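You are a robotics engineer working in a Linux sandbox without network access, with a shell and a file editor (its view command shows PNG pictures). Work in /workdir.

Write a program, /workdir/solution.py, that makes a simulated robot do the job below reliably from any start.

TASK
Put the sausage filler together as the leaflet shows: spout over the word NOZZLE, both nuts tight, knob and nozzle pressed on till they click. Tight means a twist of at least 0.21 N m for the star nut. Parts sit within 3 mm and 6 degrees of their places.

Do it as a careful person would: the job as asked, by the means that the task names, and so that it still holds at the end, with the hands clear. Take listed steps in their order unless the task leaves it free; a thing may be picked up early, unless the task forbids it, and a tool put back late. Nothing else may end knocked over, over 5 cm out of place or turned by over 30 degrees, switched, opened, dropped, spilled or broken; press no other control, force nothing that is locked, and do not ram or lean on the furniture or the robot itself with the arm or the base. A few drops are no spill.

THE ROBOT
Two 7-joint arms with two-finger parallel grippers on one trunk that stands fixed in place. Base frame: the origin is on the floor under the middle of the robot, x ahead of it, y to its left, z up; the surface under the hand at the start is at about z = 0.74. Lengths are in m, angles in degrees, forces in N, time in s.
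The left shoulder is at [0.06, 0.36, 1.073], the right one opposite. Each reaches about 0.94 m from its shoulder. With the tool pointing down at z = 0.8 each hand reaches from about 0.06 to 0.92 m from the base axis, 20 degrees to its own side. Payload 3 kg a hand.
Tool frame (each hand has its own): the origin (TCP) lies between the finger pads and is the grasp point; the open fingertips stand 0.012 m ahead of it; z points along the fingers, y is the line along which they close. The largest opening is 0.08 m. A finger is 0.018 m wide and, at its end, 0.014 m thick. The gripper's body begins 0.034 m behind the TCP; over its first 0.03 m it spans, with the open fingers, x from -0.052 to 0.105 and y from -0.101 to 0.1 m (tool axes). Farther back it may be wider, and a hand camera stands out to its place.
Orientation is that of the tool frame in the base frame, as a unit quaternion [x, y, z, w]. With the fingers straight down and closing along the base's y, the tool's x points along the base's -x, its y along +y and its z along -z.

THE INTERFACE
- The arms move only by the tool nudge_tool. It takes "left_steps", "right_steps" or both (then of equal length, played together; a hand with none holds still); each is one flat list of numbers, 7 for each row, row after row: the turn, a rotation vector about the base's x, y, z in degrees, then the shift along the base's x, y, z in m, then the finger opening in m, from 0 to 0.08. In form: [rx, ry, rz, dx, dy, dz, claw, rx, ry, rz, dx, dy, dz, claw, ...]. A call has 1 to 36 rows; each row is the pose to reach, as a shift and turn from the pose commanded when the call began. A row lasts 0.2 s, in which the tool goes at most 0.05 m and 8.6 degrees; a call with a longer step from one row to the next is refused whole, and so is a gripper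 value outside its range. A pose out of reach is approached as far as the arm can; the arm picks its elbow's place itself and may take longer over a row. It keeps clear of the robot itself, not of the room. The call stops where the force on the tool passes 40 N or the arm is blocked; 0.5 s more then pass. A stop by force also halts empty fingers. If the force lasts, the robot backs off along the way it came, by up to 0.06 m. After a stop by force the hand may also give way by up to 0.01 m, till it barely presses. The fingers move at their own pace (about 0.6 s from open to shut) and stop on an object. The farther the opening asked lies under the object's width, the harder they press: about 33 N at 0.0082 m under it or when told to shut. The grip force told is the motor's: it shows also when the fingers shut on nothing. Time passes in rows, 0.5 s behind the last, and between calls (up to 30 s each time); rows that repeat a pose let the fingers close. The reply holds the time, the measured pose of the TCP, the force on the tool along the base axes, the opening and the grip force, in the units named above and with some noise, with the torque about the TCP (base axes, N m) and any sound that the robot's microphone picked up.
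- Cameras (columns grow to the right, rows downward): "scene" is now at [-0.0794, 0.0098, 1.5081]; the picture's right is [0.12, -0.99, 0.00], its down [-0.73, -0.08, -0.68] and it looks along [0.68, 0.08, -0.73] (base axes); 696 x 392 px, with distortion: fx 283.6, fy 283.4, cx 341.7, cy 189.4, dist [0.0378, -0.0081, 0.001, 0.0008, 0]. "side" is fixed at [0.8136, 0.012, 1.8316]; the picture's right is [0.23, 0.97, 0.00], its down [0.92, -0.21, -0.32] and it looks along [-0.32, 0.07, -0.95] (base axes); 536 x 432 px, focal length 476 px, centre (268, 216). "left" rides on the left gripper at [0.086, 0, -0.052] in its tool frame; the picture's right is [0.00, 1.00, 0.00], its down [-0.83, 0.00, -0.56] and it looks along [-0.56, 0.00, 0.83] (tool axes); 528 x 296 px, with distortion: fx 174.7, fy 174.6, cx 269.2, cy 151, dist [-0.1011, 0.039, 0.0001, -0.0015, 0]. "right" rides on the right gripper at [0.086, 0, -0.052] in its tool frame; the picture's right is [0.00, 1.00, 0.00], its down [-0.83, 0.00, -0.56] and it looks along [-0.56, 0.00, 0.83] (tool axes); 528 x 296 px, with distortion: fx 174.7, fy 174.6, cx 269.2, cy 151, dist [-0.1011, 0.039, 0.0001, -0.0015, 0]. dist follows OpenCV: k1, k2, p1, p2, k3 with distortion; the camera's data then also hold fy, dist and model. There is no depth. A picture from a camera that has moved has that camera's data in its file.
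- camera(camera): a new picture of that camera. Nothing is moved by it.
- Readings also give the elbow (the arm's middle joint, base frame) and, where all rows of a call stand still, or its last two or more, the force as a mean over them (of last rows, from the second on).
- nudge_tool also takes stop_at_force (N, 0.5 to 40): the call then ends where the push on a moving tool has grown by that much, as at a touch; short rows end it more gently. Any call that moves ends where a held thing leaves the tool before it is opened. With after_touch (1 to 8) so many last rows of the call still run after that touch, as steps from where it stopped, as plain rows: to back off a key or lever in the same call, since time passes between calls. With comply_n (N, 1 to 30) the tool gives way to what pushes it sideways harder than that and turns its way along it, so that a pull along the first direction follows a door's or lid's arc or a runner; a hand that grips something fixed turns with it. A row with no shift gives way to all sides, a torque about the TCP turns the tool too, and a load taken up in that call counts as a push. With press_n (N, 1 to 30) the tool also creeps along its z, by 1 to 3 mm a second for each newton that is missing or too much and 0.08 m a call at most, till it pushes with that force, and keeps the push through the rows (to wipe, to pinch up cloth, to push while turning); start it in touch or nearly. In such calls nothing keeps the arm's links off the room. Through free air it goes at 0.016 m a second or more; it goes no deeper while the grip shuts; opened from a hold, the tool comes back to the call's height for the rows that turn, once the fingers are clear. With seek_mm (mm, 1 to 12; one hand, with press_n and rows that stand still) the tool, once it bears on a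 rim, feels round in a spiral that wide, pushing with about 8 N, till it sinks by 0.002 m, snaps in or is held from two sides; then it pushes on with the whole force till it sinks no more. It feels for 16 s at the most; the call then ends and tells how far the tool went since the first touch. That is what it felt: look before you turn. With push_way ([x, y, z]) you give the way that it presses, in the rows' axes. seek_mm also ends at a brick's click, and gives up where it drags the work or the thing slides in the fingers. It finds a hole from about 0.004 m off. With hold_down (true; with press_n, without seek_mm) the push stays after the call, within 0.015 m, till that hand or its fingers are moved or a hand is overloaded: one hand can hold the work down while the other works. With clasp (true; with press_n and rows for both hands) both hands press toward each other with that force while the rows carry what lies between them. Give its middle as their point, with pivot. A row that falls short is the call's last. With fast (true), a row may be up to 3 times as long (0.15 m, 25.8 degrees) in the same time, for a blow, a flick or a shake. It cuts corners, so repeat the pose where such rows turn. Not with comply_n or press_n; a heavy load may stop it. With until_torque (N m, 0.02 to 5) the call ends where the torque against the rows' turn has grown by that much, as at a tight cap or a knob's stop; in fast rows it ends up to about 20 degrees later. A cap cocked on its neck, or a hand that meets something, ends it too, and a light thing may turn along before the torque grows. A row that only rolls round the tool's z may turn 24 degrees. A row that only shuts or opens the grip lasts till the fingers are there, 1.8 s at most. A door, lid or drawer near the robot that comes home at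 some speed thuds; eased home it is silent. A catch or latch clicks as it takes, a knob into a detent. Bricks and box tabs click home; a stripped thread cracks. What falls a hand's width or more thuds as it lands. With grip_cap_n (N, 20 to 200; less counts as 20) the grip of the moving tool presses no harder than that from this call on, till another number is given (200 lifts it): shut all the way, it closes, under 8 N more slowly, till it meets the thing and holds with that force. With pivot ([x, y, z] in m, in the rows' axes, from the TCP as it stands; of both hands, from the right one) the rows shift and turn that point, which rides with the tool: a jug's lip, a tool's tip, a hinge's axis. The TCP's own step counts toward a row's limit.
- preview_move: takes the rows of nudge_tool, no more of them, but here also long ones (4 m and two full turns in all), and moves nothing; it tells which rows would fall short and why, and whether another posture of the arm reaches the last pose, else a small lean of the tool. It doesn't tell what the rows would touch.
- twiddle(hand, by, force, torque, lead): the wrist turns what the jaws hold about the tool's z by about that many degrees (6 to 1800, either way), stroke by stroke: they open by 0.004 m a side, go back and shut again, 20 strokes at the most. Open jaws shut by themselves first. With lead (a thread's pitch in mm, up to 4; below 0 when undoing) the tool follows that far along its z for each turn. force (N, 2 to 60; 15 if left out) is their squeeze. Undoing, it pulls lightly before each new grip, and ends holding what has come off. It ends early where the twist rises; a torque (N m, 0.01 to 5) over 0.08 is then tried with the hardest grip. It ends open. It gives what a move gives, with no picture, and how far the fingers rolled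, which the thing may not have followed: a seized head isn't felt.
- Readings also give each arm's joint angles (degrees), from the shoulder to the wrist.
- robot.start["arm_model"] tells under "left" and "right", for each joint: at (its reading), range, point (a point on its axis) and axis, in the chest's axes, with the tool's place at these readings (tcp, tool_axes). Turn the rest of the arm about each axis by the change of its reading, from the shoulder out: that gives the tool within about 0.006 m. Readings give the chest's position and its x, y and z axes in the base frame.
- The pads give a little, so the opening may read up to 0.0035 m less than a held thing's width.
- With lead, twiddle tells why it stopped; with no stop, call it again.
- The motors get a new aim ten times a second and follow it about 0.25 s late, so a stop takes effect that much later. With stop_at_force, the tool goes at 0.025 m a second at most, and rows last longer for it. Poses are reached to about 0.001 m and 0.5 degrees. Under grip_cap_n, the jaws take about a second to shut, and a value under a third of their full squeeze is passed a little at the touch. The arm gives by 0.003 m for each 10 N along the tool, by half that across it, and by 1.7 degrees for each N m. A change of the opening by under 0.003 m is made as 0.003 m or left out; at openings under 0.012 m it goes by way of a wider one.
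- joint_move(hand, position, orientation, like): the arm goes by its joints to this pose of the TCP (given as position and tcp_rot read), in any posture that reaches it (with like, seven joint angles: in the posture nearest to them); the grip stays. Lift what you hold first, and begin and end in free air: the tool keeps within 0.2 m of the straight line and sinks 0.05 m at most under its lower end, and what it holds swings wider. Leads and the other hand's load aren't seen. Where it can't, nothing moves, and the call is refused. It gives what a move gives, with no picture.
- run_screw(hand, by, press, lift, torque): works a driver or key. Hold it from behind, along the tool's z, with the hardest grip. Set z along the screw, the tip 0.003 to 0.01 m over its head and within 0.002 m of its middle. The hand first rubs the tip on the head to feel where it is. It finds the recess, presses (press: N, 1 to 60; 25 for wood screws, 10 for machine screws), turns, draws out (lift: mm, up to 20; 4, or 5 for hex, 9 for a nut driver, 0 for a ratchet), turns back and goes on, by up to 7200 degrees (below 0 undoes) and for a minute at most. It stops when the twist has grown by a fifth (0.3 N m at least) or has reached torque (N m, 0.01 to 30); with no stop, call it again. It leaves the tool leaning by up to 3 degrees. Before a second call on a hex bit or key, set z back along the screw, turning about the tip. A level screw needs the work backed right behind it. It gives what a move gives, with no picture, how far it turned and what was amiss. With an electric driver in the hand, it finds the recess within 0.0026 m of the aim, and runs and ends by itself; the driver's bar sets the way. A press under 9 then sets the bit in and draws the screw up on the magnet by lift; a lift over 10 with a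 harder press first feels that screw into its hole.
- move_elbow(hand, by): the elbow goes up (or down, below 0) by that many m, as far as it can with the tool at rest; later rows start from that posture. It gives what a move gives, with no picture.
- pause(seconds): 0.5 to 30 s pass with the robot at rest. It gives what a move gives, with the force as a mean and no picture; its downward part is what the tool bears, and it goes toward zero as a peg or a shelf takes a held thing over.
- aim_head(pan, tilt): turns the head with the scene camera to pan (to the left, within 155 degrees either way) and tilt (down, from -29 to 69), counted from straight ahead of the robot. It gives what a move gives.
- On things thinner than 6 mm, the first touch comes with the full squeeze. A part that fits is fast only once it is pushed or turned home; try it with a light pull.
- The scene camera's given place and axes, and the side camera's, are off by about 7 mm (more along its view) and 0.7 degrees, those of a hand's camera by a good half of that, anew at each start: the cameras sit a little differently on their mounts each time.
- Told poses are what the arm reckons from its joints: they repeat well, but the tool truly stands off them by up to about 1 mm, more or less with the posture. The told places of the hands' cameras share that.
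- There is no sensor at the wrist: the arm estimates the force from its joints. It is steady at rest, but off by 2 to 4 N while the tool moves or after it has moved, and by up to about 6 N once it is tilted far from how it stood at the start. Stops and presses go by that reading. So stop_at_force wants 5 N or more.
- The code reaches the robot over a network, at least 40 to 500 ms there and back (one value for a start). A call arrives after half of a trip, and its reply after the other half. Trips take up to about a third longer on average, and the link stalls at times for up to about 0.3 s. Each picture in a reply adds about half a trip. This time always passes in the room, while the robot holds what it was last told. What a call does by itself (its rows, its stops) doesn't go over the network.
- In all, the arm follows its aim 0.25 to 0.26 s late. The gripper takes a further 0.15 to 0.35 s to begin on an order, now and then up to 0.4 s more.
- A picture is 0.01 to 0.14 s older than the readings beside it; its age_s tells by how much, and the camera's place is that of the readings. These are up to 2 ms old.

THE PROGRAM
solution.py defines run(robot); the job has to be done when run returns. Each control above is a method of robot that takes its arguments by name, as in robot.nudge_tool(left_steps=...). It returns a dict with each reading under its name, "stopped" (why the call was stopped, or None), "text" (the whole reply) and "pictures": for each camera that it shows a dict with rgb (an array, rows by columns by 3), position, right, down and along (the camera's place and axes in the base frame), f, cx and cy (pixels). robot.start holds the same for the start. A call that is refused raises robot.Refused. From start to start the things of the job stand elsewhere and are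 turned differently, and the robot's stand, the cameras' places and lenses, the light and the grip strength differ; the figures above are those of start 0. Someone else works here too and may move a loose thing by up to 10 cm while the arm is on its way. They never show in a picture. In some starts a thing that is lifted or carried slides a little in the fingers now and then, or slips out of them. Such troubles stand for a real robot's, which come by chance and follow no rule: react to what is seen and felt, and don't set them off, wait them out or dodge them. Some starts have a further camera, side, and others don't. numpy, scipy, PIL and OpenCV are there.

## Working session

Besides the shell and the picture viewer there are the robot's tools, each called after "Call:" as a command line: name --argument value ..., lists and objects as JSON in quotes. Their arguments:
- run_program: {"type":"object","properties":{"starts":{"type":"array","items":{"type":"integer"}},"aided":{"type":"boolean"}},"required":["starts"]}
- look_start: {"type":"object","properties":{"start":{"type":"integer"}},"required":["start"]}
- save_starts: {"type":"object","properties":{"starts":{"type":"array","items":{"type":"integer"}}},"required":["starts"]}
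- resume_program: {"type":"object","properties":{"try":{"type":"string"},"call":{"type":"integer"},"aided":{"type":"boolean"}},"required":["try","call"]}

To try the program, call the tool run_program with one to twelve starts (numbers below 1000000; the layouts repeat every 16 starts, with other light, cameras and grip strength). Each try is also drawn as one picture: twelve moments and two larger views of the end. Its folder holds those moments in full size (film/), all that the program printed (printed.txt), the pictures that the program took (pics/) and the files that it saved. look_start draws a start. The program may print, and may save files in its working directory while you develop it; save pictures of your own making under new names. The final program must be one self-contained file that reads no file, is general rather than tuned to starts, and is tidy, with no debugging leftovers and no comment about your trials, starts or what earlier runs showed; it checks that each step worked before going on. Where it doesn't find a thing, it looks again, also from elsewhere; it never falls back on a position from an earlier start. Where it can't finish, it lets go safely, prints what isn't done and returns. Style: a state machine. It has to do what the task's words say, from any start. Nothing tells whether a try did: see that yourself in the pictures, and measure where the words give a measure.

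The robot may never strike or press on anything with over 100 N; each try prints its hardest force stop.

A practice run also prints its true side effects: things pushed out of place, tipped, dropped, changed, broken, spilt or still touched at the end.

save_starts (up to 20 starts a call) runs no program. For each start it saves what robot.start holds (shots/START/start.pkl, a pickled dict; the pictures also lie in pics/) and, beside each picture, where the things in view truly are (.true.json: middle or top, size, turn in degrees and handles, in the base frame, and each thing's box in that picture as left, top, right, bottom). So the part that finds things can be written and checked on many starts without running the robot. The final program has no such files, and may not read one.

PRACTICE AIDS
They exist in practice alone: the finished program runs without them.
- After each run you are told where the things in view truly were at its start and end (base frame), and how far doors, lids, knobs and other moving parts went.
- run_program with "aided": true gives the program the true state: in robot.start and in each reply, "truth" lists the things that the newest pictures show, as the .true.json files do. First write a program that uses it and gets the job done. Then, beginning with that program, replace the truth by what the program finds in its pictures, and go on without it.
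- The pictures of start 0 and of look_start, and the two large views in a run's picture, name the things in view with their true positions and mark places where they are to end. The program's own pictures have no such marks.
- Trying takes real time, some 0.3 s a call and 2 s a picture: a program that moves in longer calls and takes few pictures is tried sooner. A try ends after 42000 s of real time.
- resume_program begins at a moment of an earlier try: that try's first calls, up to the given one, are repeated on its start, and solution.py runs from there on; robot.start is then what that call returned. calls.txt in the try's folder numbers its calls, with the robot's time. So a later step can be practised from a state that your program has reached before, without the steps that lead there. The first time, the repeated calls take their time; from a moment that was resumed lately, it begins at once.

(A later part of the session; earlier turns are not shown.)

Call:
run_program --starts '[52,53,54,55,56,57,58,59,60,61,62,63]'

```text
start 52: the program ran to its end; ended at 1727 s after 892 calls; force stops 0; side effects: none; picture: runs/037_start52/film.png
truly, at the start (base frame, m): outlet head middle [0.649, 0.2, 0.775], turned -90.0 degrees; sealing ring middle [0.495, 0.2, 0.762], turned -90.0 degrees; filler barrel middle [0.711, 0.298, 0.804], turned -173.0 degrees; plunger middle [0.584, 0.353, 0.835], turned -132.0 degrees; cross bar middle [0.67, -0.3, 0.772], turned -90.0 degrees; guide bush middle [0.588, -0.296, 0.762], turned -54.0 degrees; star nut middle [0.721, -0.267, 0.763], turned -8.0 degrees; star nut middle [0.572, -0.42, 0.763], turned 150.0 degrees; plunger knob middle [0.487, -0.027, 0.767], turned 4.0 degrees; filling nozzle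 middle [0.779, -0.064, 0.751], turned 4.0 degrees; grey chopping board middle [0.585, -0.02, 0.753], turned -90.0 degrees; filler stand middle [0.645, -0.02, 0.846], turned -90.0 degrees; leaflet middle [0.89, 0.054, 0.873], turned -89.0 degrees
truly, at the end (base frame, m): outlet head middle [0.637, -0.02, 0.791], turned -89.0 degrees; sealing ring middle [0.649, -0.021, 0.804], turned -147.0 degrees; filler barrel middle [0.649, -0.02, 0.859], turned 160.0 degrees; plunger middle [0.648, -0.02, 0.89], turned -161.0 degrees; cross bar middle [0.648, -0.02, 0.918], turned -90.0 degrees; guide bush middle [0.648, -0.02, 0.924], turned -110.0 degrees; star nut middle [0.647, 0.036, 0.935], turned 22.0 degrees; star nut middle [0.647, -0.076, 0.935], turned 148.0 degrees; plunger knob middle [0.648, -0.02, 0.975], turned 1.0 degrees; filling nozzle middle [0.566, -0.021, 0.785], turned 90.0 degrees; pepper pot middle [0.555, -0.705, 0.773], turned -90.0 degrees; salt pot middle [0.555, -0.785, 0.773], turned -90.0 degrees; red checked napkin middle [0.747, -0.824, 0.76], its own corners [[0.801, -0.755, 0.741], [0.849, -0.84, 0.741], [0.628, -0.915, 0.746], [0.61, -0.839, 0.741]], 27% lying open
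aim: the bar slipped out of the fingers
aim: the bush slipped out of the fingers
The sausage filler is put together.

start 53: the program ran to its end; ended at 1529 s after 715 calls; force stops 0; side effects: none; picture: runs/037_start53/film.png
truly, at the start (base frame, m): outlet head middle [0.549, 0.15, 0.775], turned -90.0 degrees; sealing ring middle [0.395, 0.15, 0.762], turned -90.0 degrees; filler barrel middle [0.64, 0.267, 0.804], turned -8.0 degrees; plunger middle [0.36, 0.034, 0.835], turned -33.0 degrees; cross bar middle [0.57, -0.35, 0.772], turned -90.0 degrees; guide bush middle [0.615, -0.212, 0.762], turned 28.0 degrees; star nut middle [0.327, -0.202, 0.763], turned 24.0 degrees; star nut middle [0.313, -0.307, 0.754], turned 76.0 degrees; plunger knob middle [0.477, -0.473, 0.767], turned 159.0 degrees; filling nozzle middle [0.416, -0.299, 0.762], turned 87.0 degrees; filler stand middle [0.545, -0.07, 0.846], turned -90.0 degrees; grey chopping board middle [0.485, -0.07, 0.753], turned -90.0 degrees; leaflet middle [0.818, -0.051, 0.873], turned -98.0 degrees
truly, at the end (base frame, m): outlet head middle [0.536, -0.068, 0.791], turned -91.0 degrees; sealing ring middle [0.546, -0.068, 0.804], turned -136.0 degrees; filler barrel middle [0.546, -0.068, 0.859], turned -36.0 degrees; plunger middle [0.547, -0.068, 0.89], turned -45.0 degrees; cross bar middle [0.546, -0.069, 0.918], turned -90.0 degrees; guide bush middle [0.546, -0.068, 0.924], turned 89.0 degrees; star nut middle [0.546, -0.125, 0.935], turned -39.0 degrees; star nut middle [0.546, -0.013, 0.935], turned -76.0 degrees; plunger knob middle [0.546, -0.068, 0.975], turned -150.0 degrees; filling nozzle middle [0.464, -0.067, 0.785], turned -90.0 degrees;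 pepper pot middle [0.455, -0.755, 0.773], turned -90.0 degrees; salt pot middle [0.455, -0.835, 0.773], turned -90.0 degrees; red checked napkin middle [0.647, -0.874, 0.76], its own corners [[0.701, -0.805, 0.741], [0.749, -0.89, 0.741], [0.529, -0.965, 0.746], [0.511, -0.889, 0.741]], 27% lying open
The sausage filler is put together.

start 54: the program ran to its end; ended at 1229 s after 817 calls; force stops 0; side effects: filler piston on the floor; picture: runs/037_start54/film.png
truly, at the start (base frame, m): outlet head middle [0.649, 0.35, 0.775], turned -90.0 degrees; sealing ring middle [0.495, 0.35, 0.762], turned -90.0 degrees; filler barrel middle [0.819, 0.455, 0.769], turned 91.0 degrees; plunger middle [0.476, 0.212, 0.835], turned -48.0 degrees; cross bar middle [0.67, -0.15, 0.772], turned -90.0 degrees; guide bush middle [0.504, -0.285, 0.762], turned 41.0 degrees; star nut middle [0.728, -0.135, 0.763], turned -46.0 degrees; star nut middle [0.592, -0.317, 0.755], turned 4.0 degrees; plunger knob middle [0.455, 0.04, 0.767], turned 148.0 degrees; filling nozzle middle [0.542, -0.07, 0.762], turned 7.0 degrees; leaflet middle [0.885, 0.066, 0.873], turned -85.0 degrees; filler stand middle [0.645, 0.13, 0.846], turned -90.0 degrees; grey chopping board middle [0.585, 0.13, 0.753], turned -90.0 degrees
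truly, at the end (base frame, m): outlet head middle [0.635, 0.13, 0.791], turned -89.0 degrees; filler barrel middle [0.645, 0.13, 0.859], turned -73.0 degrees; plunger middle [0.297, 0.38, 0.016], turned 101.0 degrees; cross bar middle [0.67, -0.15, 0.772], turned -90.0 degrees; guide bush middle [0.504, -0.285, 0.762], turned 41.0 degrees; star nut middle [0.728, -0.135, 0.763], turned -46.0 degrees; star nut middle [0.592, -0.317, 0.755], turned 4.0 degrees; plunger knob middle [0.521, -0.017, 0.77], turned 65.0 degrees; filling nozzle middle [0.55, -0.072, 0.763], turned -6.0 degrees; pepper pot middle [0.555, -0.555, 0.773], turned -90.0 degrees; salt pot middle [0.555, -0.635, 0.773], turned -90.0 degrees; red checked napkin middle [0.747, -0.674, 0.76], its own corners [[0.801, -0.605, 0.741], [0.849, -0.69, 0.741], [0.628, -0.765, 0.746], [0.61, -0.689, 0.741]], 27% lying open
aim: the plunger slipped out of the fingers
Not done: plunger, cross bar, guide bush, right star nut, left star nut, knob, nozzle.

start 55: the program ran to its end; ended at 1615 s after 703 calls; force stops 0; side effects: none; picture: runs/037_start55/film.png
truly, at the start (base frame, m): outlet head middle [0.649, 0.25, 0.775], turned -90.0 degrees; sealing ring middle [0.495, 0.25, 0.762], turned -90.0 degrees; filler barrel middle [0.74, 0.364, 0.804], turned 146.0 degrees; plunger middle [0.567, 0.374, 0.835], turned 28.0 degrees; cross bar middle [0.67, -0.25, 0.772], turned -90.0 degrees; guide bush middle [0.613, -0.335, 0.762], turned -177.0 degrees; star nut middle [0.734, -0.132, 0.763], turned 99.0 degrees; star nut middle [0.527, -0.061, 0.763], turned 113.0 degrees; plunger knob middle [0.411, -0.291, 0.758], turned 161.0 degrees; filling nozzle middle [0.554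, -0.417, 0.758], turned -16.0 degrees; filler stand middle [0.645, 0.03, 0.846], turned -90.0 degrees; grey chopping board middle [0.585, 0.03, 0.753], turned -90.0 degrees; leaflet middle [0.91, -0.013, 0.873], turned -90.0 degrees
truly, at the end (base frame, m): outlet head middle [0.634, 0.03, 0.791], turned -88.0 degrees; filler barrel middle [0.644, 0.031, 0.859], turned 116.0 degrees; plunger middle [0.644, 0.032, 0.89], turned -3.0 degrees; cross bar middle [0.645, 0.031, 0.918], turned -89.0 degrees; guide bush middle [0.645, 0.032, 0.924], turned -150.0 degrees; star nut middle [0.645, -0.025, 0.935], turned 88.0 degrees; star nut middle [0.644, 0.087, 0.935], turned 115.0 degrees; plunger knob middle [0.644, 0.032, 0.975], turned -106.0 degrees; filling nozzle middle [0.562, 0.029, 0.784], turned -92.0 degrees; pepper pot middle [0.555, -0.655, 0.773], turned -90.0 degrees; salt pot middle [0.555, -0.735, 0.773], turned -90.0 degrees; red checked napkin middle [0.747, -0.774, 0.76], its own corners [[0.801, -0.705, 0.741], [0.849, -0.79, 0.741], [0.628, -0.865, 0.746], [0.61, -0.789, 0.741]], 27% lying open
The sausage filler is put together.

start 56: the program ran to its end; ended at 1412 s after 733 calls; force stops 0; side effects: none; picture: runs/037_start56/film.png
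truly, at the start (base frame, m): outlet head middle [0.549, 0.25, 0.775], turned -90.0 degrees; sealing ring middle [0.395, 0.25, 0.762], turned -90.0 degrees; filler barrel middle [0.441, 0.136, 0.804], turned 12.0 degrees; plunger middle [0.33, 0.351, 0.835], turned 136.0 degrees; cross bar middle [0.57, -0.25, 0.772], turned -90.0 degrees; guide bush middle [0.314, 0.121, 0.751], turned -18.0 degrees; star nut middle [0.36, -0.275, 0.763], turned -35.0 degrees; star nut middle [0.502, -0.359, 0.763], turned -46.0 degrees; plunger knob middle [0.627, -0.14, 0.767], turned 164.0 degrees; filling nozzle middle [0.387, 0.03, 0.763], turned -26.0 degrees; filler stand middle [0.545, 0.03, 0.846], turned -90.0 degrees; leaflet middle [0.824, 0.043, 0.873], turned -80.0 degrees; grey chopping board middle [0.485, 0.03, 0.753], turned -90.0 degrees
truly, at the end (base frame, m): outlet head middle [0.534, 0.029, 0.791], turned -87.0 degrees; sealing ring middle [0.545, 0.03, 0.804], turned -133.0 degrees; filler barrel middle [0.545, 0.029, 0.859], turned 10.0 degrees; plunger middle [0.545, 0.029, 0.89], turned 108.0 degrees; cross bar middle [0.545, 0.029, 0.918], turned -90.0 degrees; guide bush middle [0.545, 0.029, 0.924], turned -19.0 degrees; star nut middle [0.545, 0.086, 0.935], turned -26.0 degrees; star nut middle [0.545, -0.026, 0.935], turned -55.0 degrees; plunger knob middle [0.545, 0.029, 0.975], turned 161.0 degrees; filling nozzle middle [0.462, 0.026, 0.785], turned -87.0 degrees; pepper pot middle [0.455, -0.655, 0.773], turned -90.0 degrees; red checked napkin middle [0.647, -0.774, 0.76], its own corners [[0.701, -0.705, 0.741], [0.749, -0.79, 0.741], [0.529, -0.865, 0.746], [0.511, -0.789, 0.741]], 27% lying open; salt pot middle [0.455, -0.735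, 0.773], turned -90.0 degrees
pick: the bar slipped out of the fingers
aim: the nozzle slipped out of the fingers
The sausage filler is put together.

start 57: the program ran to its end; ended at 1461 s after 702 calls; force stops 0; side effects: none; picture: runs/037_start57/film.png
truly, at the start (base frame, m): outlet head middle [0.549, 0.2, 0.775], turned -90.0 degrees; sealing ring middle [0.395, 0.2, 0.762], turned -90.0 degrees; filler barrel middle [0.58, 0.4, 0.804], turned -52.0 degrees; plunger middle [0.546, 0.301, 0.835], turned -127.0 degrees; cross bar middle [0.57, -0.3, 0.772], turned -90.0 degrees; guide bush middle [0.382, 0.105, 0.762], turned -173.0 degrees; star nut middle [0.441, -0.3, 0.763], turned -56.0 degrees; star nut middle [0.522, -0.427, 0.763], turned -158.0 degrees; plunger knob middle [0.352, -0.165, 0.767], turned 3.0 degrees; filling nozzle middle [0.487, -0.158, 0.763], turned -106.0 degrees; filler stand middle [0.545, -0.02, 0.846], turned -90.0 degrees; grey chopping board middle [0.485, -0.02, 0.753], turned -90.0 degrees; leaflet middle [0.799, -0.012, 0.873], turned -100.0 degrees
truly, at the end (base frame, m): outlet head middle [0.535, -0.021, 0.791], turned -88.0 degrees; sealing ring middle [0.546, -0.021, 0.804], turned -138.0 degrees; filler barrel middle [0.546, -0.02, 0.859], turned -66.0 degrees; plunger middle [0.547, -0.02, 0.89], turned -156.0 degrees; cross bar middle [0.546, -0.02, 0.918], turned -90.0 degrees; guide bush middle [0.546, -0.02, 0.924], turned -122.0 degrees; star nut middle [0.546, 0.036, 0.935], turned -26.0 degrees; star nut middle [0.545, -0.076, 0.935], turned -164.0 degrees; plunger knob middle [0.547, -0.02, 0.975], turned -25.0 degrees; filling nozzle middle [0.463, -0.022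, 0.785], turned 89.0 degrees; pepper pot middle [0.455, -0.705, 0.773], turned -90.0 degrees; red checked napkin middle [0.647, -0.824, 0.76], its own corners [[0.701, -0.755, 0.741], [0.749, -0.84, 0.741], [0.529, -0.915, 0.746], [0.511, -0.839, 0.741]], 27% lying open; salt pot middle [0.455, -0.785, 0.773], turned -90.0 degrees
The sausage filler is put together.

start 58: the program ran to its end; ended at 1368 s after 665 calls; force stops 0; side effects: none; picture: runs/037_start58/film.png
truly, at the start (base frame, m): outlet head middle [0.499, 0.35, 0.775], turned -90.0 degrees; sealing ring middle [0.345, 0.35, 0.762], turned -90.0 degrees; filler barrel middle [0.484, 0.54, 0.804], turned -126.0 degrees; plunger middle [0.36, 0.252, 0.835], turned -35.0 degrees; cross bar middle [0.52, -0.15, 0.772], turned -90.0 degrees; guide bush middle [0.468, -0.015, 0.762], turned 122.0 degrees; star nut middle [0.358, -0.299, 0.763], turned 144.0 degrees; star nut middle [0.606, -0.21, 0.754], turned -36.0 degrees; plunger knob middle [0.367, -0.222, 0.767], turned -132.0 degrees; filling nozzle middle [0.439, -0.091, 0.762], turned -64.0 degrees; filler stand middle [0.495, 0.13, 0.846], turned -90.0 degrees; grey chopping board middle [0.435, 0.13, 0.753], turned -90.0 degrees; leaflet middle [0.764, 0.12, 0.873], turned -88.0 degrees
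truly, at the end (base frame, m): outlet head middle [0.486, 0.13, 0.791], turned -90.0 degrees; sealing ring middle [0.497, 0.13, 0.804], turned -100.0 degrees; filler barrel middle [0.497, 0.129, 0.859], turned -179.0 degrees; plunger middle [0.497, 0.129, 0.89], turned -52.0 degrees; cross bar middle [0.496, 0.13, 0.918], turned -90.0 degrees; guide bush middle [0.497, 0.13, 0.924], turned 150.0 degrees; star nut middle [0.496, 0.074, 0.935], turned 135.0 degrees; star nut middle [0.496, 0.186, 0.935], turned 29.0 degrees; plunger knob middle [0.497, 0.13, 0.975], turned -103.0 degrees; filling nozzle middle [0.414, 0.13, 0.785], turned -91.0 degrees; red checked napkin middle [0.597, -0.674, 0.76], its own corners [[0.651, -0.605, 0.741], [0.699, -0.69, 0.741], [0.479, -0.765, 0.746], [0.461, -0.689, 0.741]], 27% lying open; pepper pot middle [0.405, -0.555, 0.773], turned -90.0 degrees; salt pot middle [0.405, -0.635, 0.773], turned -90.0 degrees
The sausage filler is put together.

start 59: the program ran to its end; ended at 1582 s after 783 calls; force stops 0; side effects: none; picture: runs/037_start59/film.png
truly, at the start (base frame, m): outlet head middle [0.499, 0.25, 0.775], turned -90.0 degrees; sealing ring middle [0.345, 0.25, 0.762], turned -90.0 degrees; filler barrel middle [0.422, 0.386, 0.804], turned 117.0 degrees; plunger middle [0.317, 0.419, 0.835], turned -132.0 degrees; cross bar middle [0.52, -0.25, 0.772], turned -90.0 degrees; guide bush middle [0.262, -0.273, 0.751], turned 105.0 degrees; star nut middle [0.403, -0.314, 0.763], turned 167.0 degrees; star nut middle [0.321, -0.079, 0.763], turned -140.0 degrees; plunger knob middle [0.476, -0.373, 0.767], turned -55.0 degrees; filling nozzle middle [0.653, -0.058, 0.751], turned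 176.0 degrees; filler stand middle [0.495, 0.03, 0.846], turned -90.0 degrees; grey chopping board middle [0.435, 0.03, 0.753], turned -90.0 degrees; leaflet middle [0.761, 0.076, 0.873], turned -87.0 degrees
truly, at the end (base frame, m): outlet head middle [0.485, 0.03, 0.791], turned -90.0 degrees; sealing ring middle [0.496, 0.031, 0.804], turned -98.0 degrees; filler barrel middle [0.496, 0.031, 0.859], turned 102.0 degrees; plunger middle [0.495, 0.03, 0.89], turned 168.0 degrees; cross bar middle [0.495, 0.031, 0.918], turned -90.0 degrees; guide bush middle [0.496, 0.031, 0.924], turned 146.0 degrees; star nut middle [0.495, -0.026, 0.935], turned 157.0 degrees; star nut middle [0.495, 0.086, 0.935], turned -180.0 degrees; plunger knob middle [0.496, 0.031, 0.975], turned -20.0 degrees; filling nozzle middle [0.413, 0.031, 0.785], turned -91.0 degrees; red checked napkin middle [0.597, -0.774, 0.76], its own corners [[0.651, -0.705, 0.741], [0.699, -0.79, 0.741], [0.478, -0.865, 0.746], [0.46, -0.789, 0.741]], 27% lying open; pepper pot middle [0.405, -0.655, 0.773], turned -90.0 degrees; salt pot middle [0.405, -0.735, 0.773], turned -90.0 degrees
The sausage filler is put together.

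start 60: the program ran to its end; ended at 1699 s after 910 calls; force stops 0; side effects: none; picture: runs/037_start60/film.png
truly, at the start (base frame, m): outlet head middle [0.549, 0.35, 0.775], turned -90.0 degrees; sealing ring middle [0.395, 0.35, 0.762], turned -90.0 degrees; filler barrel middle [0.389, 0.247, 0.804], turned 45.0 degrees; plunger middle [0.608, 0.522, 0.835], turned -66.0 degrees; cross bar middle [0.57, -0.15, 0.772], turned -90.0 degrees; guide bush middle [0.367, 0.002, 0.762], turned -125.0 degrees; star nut middle [0.643, -0.189, 0.763], turned 88.0 degrees; star nut middle [0.463, -0.084, 0.763], turned -81.0 degrees; plunger knob middle [0.499, -0.195, 0.767], turned 25.0 degrees; filling nozzle middle [0.625, -0.135, 0.763], turned -127.0 degrees; filler stand middle [0.545, 0.13, 0.846], turned -90.0 degrees; grey chopping board middle [0.485, 0.13, 0.753], turned -90.0 degrees; leaflet middle [0.793, 0.141, 0.873], turned -96.0 degrees
truly, at the end (base frame, m): outlet head middle [0.539, 0.133, 0.791], turned -89.0 degrees; sealing ring middle [0.55, 0.132, 0.804], turned -133.0 degrees; filler barrel middle [0.55, 0.133, 0.859], turned 50.0 degrees; plunger middle [0.55, 0.133, 0.89], turned -98.0 degrees; cross bar middle [0.55, 0.132, 0.918], turned -89.0 degrees; guide bush middle [0.55, 0.133, 0.924], turned -119.0 degrees; star nut middle [0.551, 0.077, 0.935], turned 136.0 degrees; star nut middle [0.548, 0.189, 0.935], turned -110.0 degrees; plunger knob middle [0.55, 0.133, 0.975], turned 54.0 degrees; filling nozzle middle [0.467, 0.131, 0.785], turned -86.0 degrees; red checked napkin middle [0.647, -0.674, 0.76], its own corners [[0.701, -0.605, 0.741], [0.749, -0.69, 0.741], [0.528, -0.765, 0.746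], [0.51, -0.689, 0.741]], 27% lying open; pepper pot middle [0.455, -0.555, 0.773], turned -90.0 degrees; salt pot middle [0.455, -0.635, 0.773], turned -90.0 degrees
aim: the head slipped out of the fingers
aim: the ring slipped out of the fingers
aim: the barrel slipped out of the fingers
pick: the bush slipped out of the fingers
The sausage filler is put together.

start 61: the program ran to its end; ended at 1581 s after 713 calls; force stops 0; side effects: none; picture: runs/037_start61/film.png
truly, at the start (base frame, m): outlet head middle [0.649, 0.25, 0.775], turned -90.0 degrees; sealing ring middle [0.495, 0.25, 0.762], turned -90.0 degrees; filler barrel middle [0.51, 0.54, 0.769], turned 2.0 degrees; plunger middle [0.742, 0.323, 0.835], turned -19.0 degrees; cross bar middle [0.67, -0.25, 0.772], turned -90.0 degrees; guide bush middle [0.444, -0.215, 0.762], turned -119.0 degrees; star nut middle [0.526, 0.057, 0.763], turned -26.0 degrees; star nut middle [0.722, -0.144, 0.763], turned -76.0 degrees; plunger knob middle [0.456, -0.105, 0.767], turned -23.0 degrees; filling nozzle middle [0.465, 0.09, 0.763], turned -152.0 degrees; filler stand middle [0.645, 0.03, 0.846], turned -90.0 degrees; grey chopping board middle [0.585, 0.03, 0.753], turned -90.0 degrees
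truly, at the end (base frame, m): outlet head middle [0.635, 0.03, 0.791], turned -90.0 degrees; sealing ring middle [0.646, 0.031, 0.804], turned -144.0 degrees; filler barrel middle [0.645, 0.03, 0.859], turned -20.0 degrees; plunger middle [0.645, 0.03, 0.89], turned -50.0 degrees; cross bar middle [0.645, 0.03, 0.918], turned -91.0 degrees; guide bush middle [0.646, 0.03, 0.924], turned -91.0 degrees; star nut middle [0.646, 0.086, 0.935], turned -74.0 degrees; star nut middle [0.644, -0.026, 0.935], turned -60.0 degrees; plunger knob middle [0.645, 0.03, 0.975], turned -42.0 degrees; filling nozzle middle [0.562, 0.031, 0.785], turned -90.0 degrees; pepper pot middle [0.555, -0.655, 0.773], turned -90.0 degrees; salt pot middle [0.555, -0.735, 0.773], turned -90.0 degrees; red checked napkin middle [0.747, -0.774, 0.76], its own corners [[0.801, -0.705, 0.741], [0.849, -0.79, 0.741], [0.629, -0.865, 0.746], [0.611, -0.789, 0.741]], 27% lying open
The sausage filler is put together.

start 62: the program ran to its end; ended at 1538 s after 732 calls; force stops 0; side effects: none; picture: runs/037_start62/film.png
truly, at the start (base frame, m): outlet head middle [0.599, 0.25, 0.775], turned -90.0 degrees; sealing ring middle [0.445, 0.25, 0.762], turned -90.0 degrees; filler barrel middle [0.762, 0.376, 0.769], turned 87.0 degrees; plunger middle [0.383, 0.383, 0.835], turned 160.0 degrees; cross bar middle [0.62, -0.25, 0.772], turned -90.0 degrees; guide bush middle [0.661, -0.137, 0.762], turned -47.0 degrees; star nut middle [0.379, 0.015, 0.763], turned -139.0 degrees; star nut middle [0.476, -0.047, 0.763], turned 155.0 degrees; plunger knob middle [0.458, 0.019, 0.767], turned 92.0 degrees; filling nozzle middle [0.451, 0.161, 0.762], turned -122.0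 degrees; filler stand middle [0.595, 0.03, 0.846], turned -90.0 degrees; grey chopping board middle [0.535, 0.03, 0.753], turned -90.0 degrees; leaflet middle [0.86, 0.092, 0.873], turned -88.0 degrees
truly, at the end (base frame, m): outlet head middle [0.585, 0.03, 0.791], turned -88.0 degrees; sealing ring middle [0.596, 0.03, 0.804], turned -140.0 degrees; filler barrel middle [0.596, 0.03, 0.859], turned -75.0 degrees; plunger middle [0.597, 0.029, 0.89], turned 115.0 degrees; cross bar middle [0.596, 0.03, 0.918], turned 90.0 degrees; guide bush middle [0.597, 0.03, 0.924], turned -60.0 degrees; star nut middle [0.595, 0.086, 0.935], turned 24.0 degrees; star nut middle [0.596, -0.026, 0.934], turned 70.0 degrees; plunger knob middle [0.597, 0.029, 0.975], turned 64.0 degrees; filling nozzle middle [0.513, 0.028, 0.786], turned 86.0 degrees; pepper pot middle [0.505, -0.655, 0.773], turned -90.0 degrees; salt pot middle [0.505, -0.735, 0.773], turned -90.0 degrees; red checked napkin middle [0.697, -0.774, 0.76], its own corners [[0.751, -0.705, 0.741], [0.799, -0.79, 0.741], [0.579, -0.865, 0.746], [0.561, -0.789, 0.741]], 27% lying open
aim: the bar slipped out of the fingers
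The sausage filler is put together.

start 63: the program ran to its end; ended at 1543 s after 792 calls; force stops 0; side effects: none; picture: runs/037_start63/film.png
truly, at the start (base frame, m): outlet head middle [0.549, 0.25, 0.775], turned -90.0 degrees; sealing ring middle [0.395, 0.25, 0.762], turned -90.0 degrees; filler barrel middle [0.327, 0.365, 0.804], turned -162.0 degrees; plunger middle [0.607, 0.4, 0.835], turned -160.0 degrees; cross bar middle [0.57, -0.25, 0.772], turned -90.0 degrees; guide bush middle [0.444, 0.149, 0.762], turned 153.0 degrees; star nut middle [0.417, -0.223, 0.763], turned -29.0 degrees; star nut middle [0.314, -0.221, 0.752], turned 129.0 degrees; plunger knob middle [0.439, 0.014, 0.767], turned 79.0 degrees; filling nozzle middle [0.634, 0.056, 0.762], turned 62.0 degrees; filler stand middle [0.545, 0.03, 0.846], turned -90.0 degrees; leaflet middle [0.798, -0.02, 0.873], turned -86.0 degrees; grey chopping board middle [0.485, 0.03, 0.753], turned -90.0 degrees
truly, at the end (base frame, m): outlet head middle [0.535, 0.03, 0.791], turned -89.0 degrees; sealing ring middle [0.545, 0.031, 0.804], turned -144.0 degrees; filler barrel middle [0.546, 0.03, 0.859], turned 155.0 degrees; plunger middle [0.546, 0.03, 0.89], turned 155.0 degrees; cross bar middle [0.545, 0.03, 0.918], turned -89.0 degrees; guide bush middle [0.545, 0.03, 0.924], turned 156.0 degrees; star nut middle [0.545, -0.025, 0.935], turned -97.0 degrees; star nut middle [0.544, 0.087, 0.935], turned -16.0 degrees; plunger knob middle [0.546, 0.031, 0.975], turned 34.0 degrees; filling nozzle middle [0.463, 0.03, 0.785], turned 91.0 degrees; pepper pot middle [0.455, -0.655, 0.773], turned -90.0 degrees; red checked napkin middle [0.647, -0.774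, 0.76], its own corners [[0.701, -0.705, 0.741], [0.749, -0.79, 0.741], [0.528, -0.865, 0.746], [0.51, -0.789, 0.741]], 27% lying open; salt pot middle [0.455, -0.735, 0.773], turned -90.0 degrees
set_down: the nut slipped out of the fingers
pick: the right hand has no free way
The sausage filler is put together.
```

```bash
cd /workdir && ls && wc -l src/*.py && cat build.sh
```

```text
base.py
build.sh
cal0.py
dev.py
devlog.py
ed.py
exp
lg.sh
mont.py
pics
runs
see.py
shots
sm.py
solution.py
src
start0
t1.py
t10.py
t11.py
t12.py
t13.py
t14.py
t15.py
t16.py
t17.py
t18.py
t19.py
t2.py
t20.py
t21.py
t22.py
t23.py
t24.py
t25.py
t26.py
t27.py
t28.py
t3.py
t30.py
t31.py
t32.py
t33.py
t34.py
t35.py
t36.py
t37.py
t38.py
t39.py
t3b.py
t4.py
t40.py
t41.py
t42.py
t43.py
t44.py
t45.py
t46.py
t47.py
t48.py
t49.py
t5.py
t50.py
t51.py
t52.py
t53.py
t6.py
t7.py
t8.py
t9.py
tmp
up.py
   109 src/00_head.py
   169 src/10_shapes.py
    60 src/15_parts.py
   206 src/20_view.py
   143 src/25_calib.py
   170 src/30_scene.py
   241 src/35_find.py
   216 src/40_arm.py
   372 src/45_plan.py
   363 src/50_worker.py
   697 src/60_job.py
  2746 total
#!/bin/bash
# build.sh [run_folder:call[:stop_step] ...] : library + logging (+ resume states) -> solution.py
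cd /workdir; cat src/[0-9]*.py devlog.py > solution.py
if [ -n "$1" ]; then python3 - "$@" >> solution.py <<'P'
import pickle,sys,glob,numpy as np
def c(x):
    if isinstance(x,np.ndarray): return x.tolist()
    if isinstance(x,(list,tuple)): return [c(y) for y in x]
    if isinstance(x,dict): return {k:c(v) for k,v in x.items()}
    return x.item() if isinstance(x,np.generic) else x
out=[]
for a in sys.argv[1:]:
    a=a.split(':'); d=glob.glob(f'/workdir/runs/{a[0]}')[0]
    S=pickle.load(open(d+'/snap.pkl','rb'))[int(a[1])]
    S['time']=[float(l.split()[1]) for l in open(d+'/calls.txt') if l.split()[0]==a[1]][0]; S['stop']=int(a[2]) if a[2:] else 0
    out.append(c(S))
print('RESUME=',out)
P
fi
python3 -c "import ast;ast.parse(open('solution.py').read())"
```

```bash
cd /workdir && export OMP_NUM_THREADS=1 && python3 sm.py 037 2>&1 | head -120
```

```text
037_start52 SEARCH:barrel SEARCH:bush SEARCH:nozzle SHOVE:nozzle SEARCH:nozzle SHOVE:nozzle SEARCH:nozzle SHOVE:nozzle SEARCH:nozzle | 0:head/l room36 L(0.29 z1.3 yaw-0.0) PINCH | 1:ring/l room41 L(0.33 z0.8) | 2:barrel/l room27 L(0.22 z-1.) | 3:plunger/l room50 L(0.35 z-0.3) | 4:bar/r room34 <thud> !!the bar slipped out of the fingers RECOVER SEARCH:bar | 4:bar/r room3 lean10 L(0.26 z-0.7) | 5:bush/r room28 !!the bush slipped out of the fingers RECOVER SEARCH:bush | 5:bush/r/relay room11 lean52 SET_DOWN SEARCH:bush | 5:bush/r room42 L(0.31 z0.7) | 6:nut/r room50 seek L(0.35 z5.7) SCREW | 7:nut/r room19 seek L(0.29 z6.7) SCREW | 8:knob/r room29 <snap> L(0.40 z-0.4) | 9:nozzle/r/relay room13 lean15 SET_DOWN SEARCH:nozzle | 9:nozzle/l room24 lean34 seek <snap> L(0.39 z0.1) REVIEW L(0.41 z-0.5) L(0.40 z-0.1) L(0.33 z-0.4) L(0.52 z0.2)
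037_start53 SEARCH:head SEARCH:bar SEARCH:nut SEARCH:nozzle | 0:head/l room50 L(0.26 z0.2 yaw2.1) PINCH | 1:ring/l room37 L(0.27 z-0.2) | 2:barrel/l room50 L(0.19 z-0.3) | 3:plunger/r room50 L(0.34 z-1.1) | 4:bar/r room50 L(0.21 z-1.3) | 5:bush/r room12 seek L(0.25 z0.2) | 6:nut/l/relay room26 SET_DOWN SEARCH:nut | 6:nut/r room32 seek L(0.31 z5.4) SCREW | 7:nut/r room45 L(0.32 z5.7) SCREW | 8:knob/r room50 <snap> L(0.34 z-0.7) | 9:nozzle/r/relay room8 SET_DOWN SEARCH:nozzle | 9:nozzle/l room44 lean34 seek <snap> L(0.40 z0.5) REVIEW L(0.35 z-0.5) L(0.34 z-0.2) L(0.30 z-0.4) L(0.47 z0.3)
037_start54 SEARCH:barrel SEARCH:bar SEARCH:nut SEARCH:nozzle | 0:head/l room50 seek L(0.36 z-0.3 yaw2.1) PINCH | 1:ring/l room50 L(0.26 z0.3) | 2:barrel/l/relay room50 lean31 SET_DOWN SEARCH:barrel | 2:barrel/l room50 L(0.29 z-0.6) | 3:plunger/l room50 <thud> !!the plunger slipped out of the fingers RECOVER SEARCH:plunger <thud> SEARCH:plunger SEARCH:plunger SEARCH:plunger SEARCH:plunger GIVE_UP
037_start55 SEARCH:head SEARCH:bar SEARCH:knob SEARCH:nozzle | 0:head/l room47 seek L(0.28 z-0.1 yaw1.2) PINCH | 1:ring/l room50 L(0.29 z1.2) | 2:barrel/l room50 L(0.27 z-0.7) | 3:plunger/l room50 L(0.30 z-0.4) | 4:bar/r room50 L(0.27 z0.2) | 5:bush/r room32 L(0.30 z1.7) | 6:nut/r room16 seek L(0.35 z5.9) SCREW | 7:nut/r room47 seek L(0.33 z6.5) SCREW | 8:knob/r/relay room50 SET_DOWN SEARCH:knob | 8:knob/r room27 <snap> L(0.31 z0.1) | 9:nozzle/r/relay room50 SET_DOWN SEARCH:nozzle | 9:nozzle/l room24 lean34 <snap> L(0.36 z1.6) REVIEW L(0.30 z-0.4) L(0.35 z-0.5) L(0.33 z-0.3) L(0.42 z0.)
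037_start56 SEARCH:bar SEARCH:nozzle | 0:head/l room50 seek L(0.34 z-0.4 yaw1.5) PINCH | 1:ring/l room30 L(0.36 z1.2) | 2:barrel/l room47 L(0.29 z0.3) | 3:plunger/l room50 lean15 L(0.42 z-0.6) | 4:bar/r room45 !!the bar slipped out of the fingers RECOVER SEARCH:bar | 4:bar/r room44 L(0.29 z-0.8) | 5:bush/l room43 L(0.38 z1.) | 6:nut/r room50 seek L(0.35 z5.4) SCREW | 7:nut/r room50 L(0.38 z5.6) SCREW | 8:knob/r room13 SEARCH:knob | 8:knob/r room34 <snap> L(0.33 z-0.6) | 9:nozzle/r room6 lean30 <thud> !!the nozzle slipped out of the fingers RECOVER SEARCH:nozzle | 9:nozzle/l/relay room50 SET_DOWN SEARCH:nozzle | 9:nozzle/r room30 lean30 seek <snap> L(0.39 z0.3) REVIEW L(0.33 z0.1) L(0.43 z0.) L(0.35 z-0.2) L(0.47 z-0.1)
037_start57 SEARCH:barrel SEARCH:bar SEARCH:nozzle | 0:head/l room33 L(0.29 z-0.2 yaw-0.8) PINCH | 1:ring/l room46 L(0.30 z-0.5) | 2:barrel/l room20 L(0.23 z-0.) | 3:plunger/l room50 L(0.37 z0.4) | 4:bar/r room41 L(0.24 z-1.1) | 5:bush/l room50 SEARCH:bush | 5:bush/l room16 L(0.24 z1.) | 6:nut/r room46 seek L(0.31 z5.5) SCREW | 7:nut/r room28 L(0.30 z6.1) SCREW | 8:knob/r room26 lean15 <snap> L(0.29 z0.1) | 9:nozzle/r room22 lean30 seek <snap> L(0.40 z1.2) REVIEW L(0.36 z-0.3) L(0.36 z-0.1) L(0.30 z-0.4) L(0.42 z0.3)
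037_start58 SEARCH:nut SEARCH:nozzle | 0:head/l room41 seek AIM L(0.34 z-0.5 yaw0.6) PINCH | 1:ring/l room44 L(0.34 z0.3) | 2:barrel/l room50 L(0.30 z-0.5) | 3:plunger/l room50 L(0.40 z-0.8) | 4:bar/r room26 L(0.26 z-0.7) | 5:bush/l room17 L(0.42 z1.) | 6:nut/r room22 seek L(0.42 z7.4) SCREW | 7:nut/r/relay room17 lean45 SET_DOWN SEARCH:nut | 7:nut/r room31 L(0.40 z6.7) SCREW | 8:knob/r room50 <snap> L(0.40 z0.) | 9:nozzle/r room7 lean30 <snap> L(0.45 z1.3) REVIEW L(0.35 z0.1) L(0.47 z-0.3) L(0.37 z-0.2) L(0.38 z0.2)
037_start59 SEARCH:nozzle SHOVE:nozzle SEARCH:nozzle SHOVE:nozzle SEARCH:nozzle | 0:head/l room24 seek L(0.34 z-1.2 yaw-0.8) PINCH | 1:ring/l room27 L(0.40 z0.1) | 2:barrel/l room29 L(0.30 z-0.8) | 3:plunger/l room50 lean15 L(0.45 z-0.2) | 4:bar/r room50 L(0.26 z-0.) | 5:bush/r/relay room39 lean20 SET_DOWN SEARCH:bush | 5:bush/r room35 L(0.33 z1.8) | 6:nut/r room28 seek L(0.42 z5.8) SCREW | 7:nut/r room50 L(0.42 z7.) SCREW | 8:knob/r room44 SEARCH:knob | 8:knob/r room26 <snap> L(0.36 z1.1) | 9:nozzle/r/relay room13 lean15 SET_DOWN SEARCH:nozzle | 9:nozzle/l room38 lean30 <snap> L(0.46 z0.7) REVIEW L(0.40 z0.2) L(0.46 z0.1) L(0.37 z-0.3) L(0.50 z-0.)
037_start60 SEARCH:bar SEARCH:nozzle | 0:head/l room50 !!the head slipped out of the fingers RECOVER SEARCH:head | 0:head/l room38 L(0.34 z-0.6 yaw1.0) PINCH | 1:ring/l room21 <thud> !!the ring slipped out of the fingers RECOVER SEARCH:ring | 1:ring/r room18 L(0.32 z0.) PINCH | 2:barrel/l room50 !!the barrel slipped out of the fingers RECOVER SEARCH:barrel | 2:barrel/l room23 L(0.30 z-0.6) PINCH | 3:plunger/l room50 L(0.40 z-0.3) | 4:bar/r room9 L(0.23 z-0.5) | 5:bush/l room49 !!the bush slipped out of the fingers RECOVER SEARCH:bush | 5:bush/r room28 L(0.38 z1.5) | 6:nut/r room17 seek L(0.36 z6.8) SCREW | 7:nut/l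 room28 seek L(0.38 z6.4) SCREW | 8:knob/r room19 SEARCH:knob | 8:knob/r room50 <snap> L(0.34 z0.3) | 9:nozzle/r/relay room15 SET_DOWN SEARCH:nozzle | 9:nozzle/l/relay room15 SET_DOWN SEARCH:nozzle | 9:nozzle/l room38 lean30 seek <snap> L(0.45 z1.3) REVIEW L(0.36 z0.4) L(0.40 z0.1) L(0.35 z-0.1) L(0.50 z0.4)
037_start61 SEARCH:barrel SEARCH:bar SEARCH:nozzle | 0:head/l room33 seek L(0.36 z-0.5 yaw1.4) PINCH | 1:ring/l room50 L(0.36 z0.9) | 2:barrel/l/relay room50 lean31 SET_DOWN SEARCH:barrel | 2:barrel/l room50 L(0.29 z-0.3) | 3:plunger/l room50 L(0.41 z0.3) | 4:bar/r room33 L(0.28 z0.1) | 5:bush/r room42 L(0.33 z-0.5) | 6:nut/r room22 seek L(0.41 z5.9) SCREW | 7:nut/l room25 seek L(0.44 z6.5) SCREW | 8:knob/r room26 <snap> L(0.31 z-0.8) | 9:nozzle/r room50 lean30 <snap> L(0.38 z0.5) REVIEW L(0.37 z-0.2) L(0.43 z0.1) L(0.39 z-0.2) L(0.51 z0.4)
037_start62 SEARCH:barrel SEARCH:nozzle | 0:head/l room50 L(0.32 z-0.5 yaw0.7) PINCH | 1:ring/l room28 L(0.25 z0.7) | 2:barrel/l/relay room44 lean31 SET_DOWN SEARCH:barrel | 2:barrel/l room50 L(0.29 z-0.9) | 3:plunger/l room50 L(0.34 z0.8) | 4:bar/r room50 !!the bar slipped out of the fingers RECOVER SEARCH:bar | 4:bar/r room13 L(0.25 z0.3) | 5:bush/r room30 L(0.27 z1.2) | 6:nut/r room8 seek L(0.36 z6.5) SCREW | 7:nut/l room34 L(0.39 z6.9) SCREW | 8:knob/l room35 <snap> L(0.30 z-1.) | 9:nozzle/r room13 lean30 seek <snap> L(0.39 z0.5) REVIEW L(0.34 z-0.5) L(0.40 z-0.5) L(0.34 z-0.3) L(0.40 z0.5)
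037_start63 SEARCH:nozzle | 0:nozzle/l/relay room12 lean15 SET_DOWN SEARCH:nozzle | 0:head/l room50 seek L(0.33 z-0.8 yaw1.9) PINCH | 1:ring/l room37 L(0.34 z1.2) | 2:barrel/l/relay room50 lean20 SET_DOWN SEARCH:barrel | 2:barrel/l room50 L(0.27 z-0.4) | 3:plunger/l room50 L(0.38 z-0.1) | 4:bar/r room50 L(0.29 z0.2) | 5:bush/l room39 L(0.39 z1.3) | 6:nut/r room18 seek L(0.37 z6.5) SCREW | 7:nut/l/relay room32 SET_DOWN !!the nut slipped out of the fingers RECOVER SEARCH:nut | 7:nut/r/relay room50 lean52 !!the right hand has no free way RECOVER | 7:nut/l/relay room49 lean25 SET_DOWN SEARCH:nut | 7:nut/r room38 L(0.35 z7.2) SCREW | 8:knob/l room17 <snap> L(0.38 z0.6) | 9:nozzle/r/relay room16 SET_DOWN SEARCH:nozzle | 9:nozzle/l room36 lean30 seek <snap> L(0.45 z0.4) REVIEW L(0.33 z0.1) L(0.41 z-0.1) L(0.36 z-0.3) L(0.42 z-0.)
```

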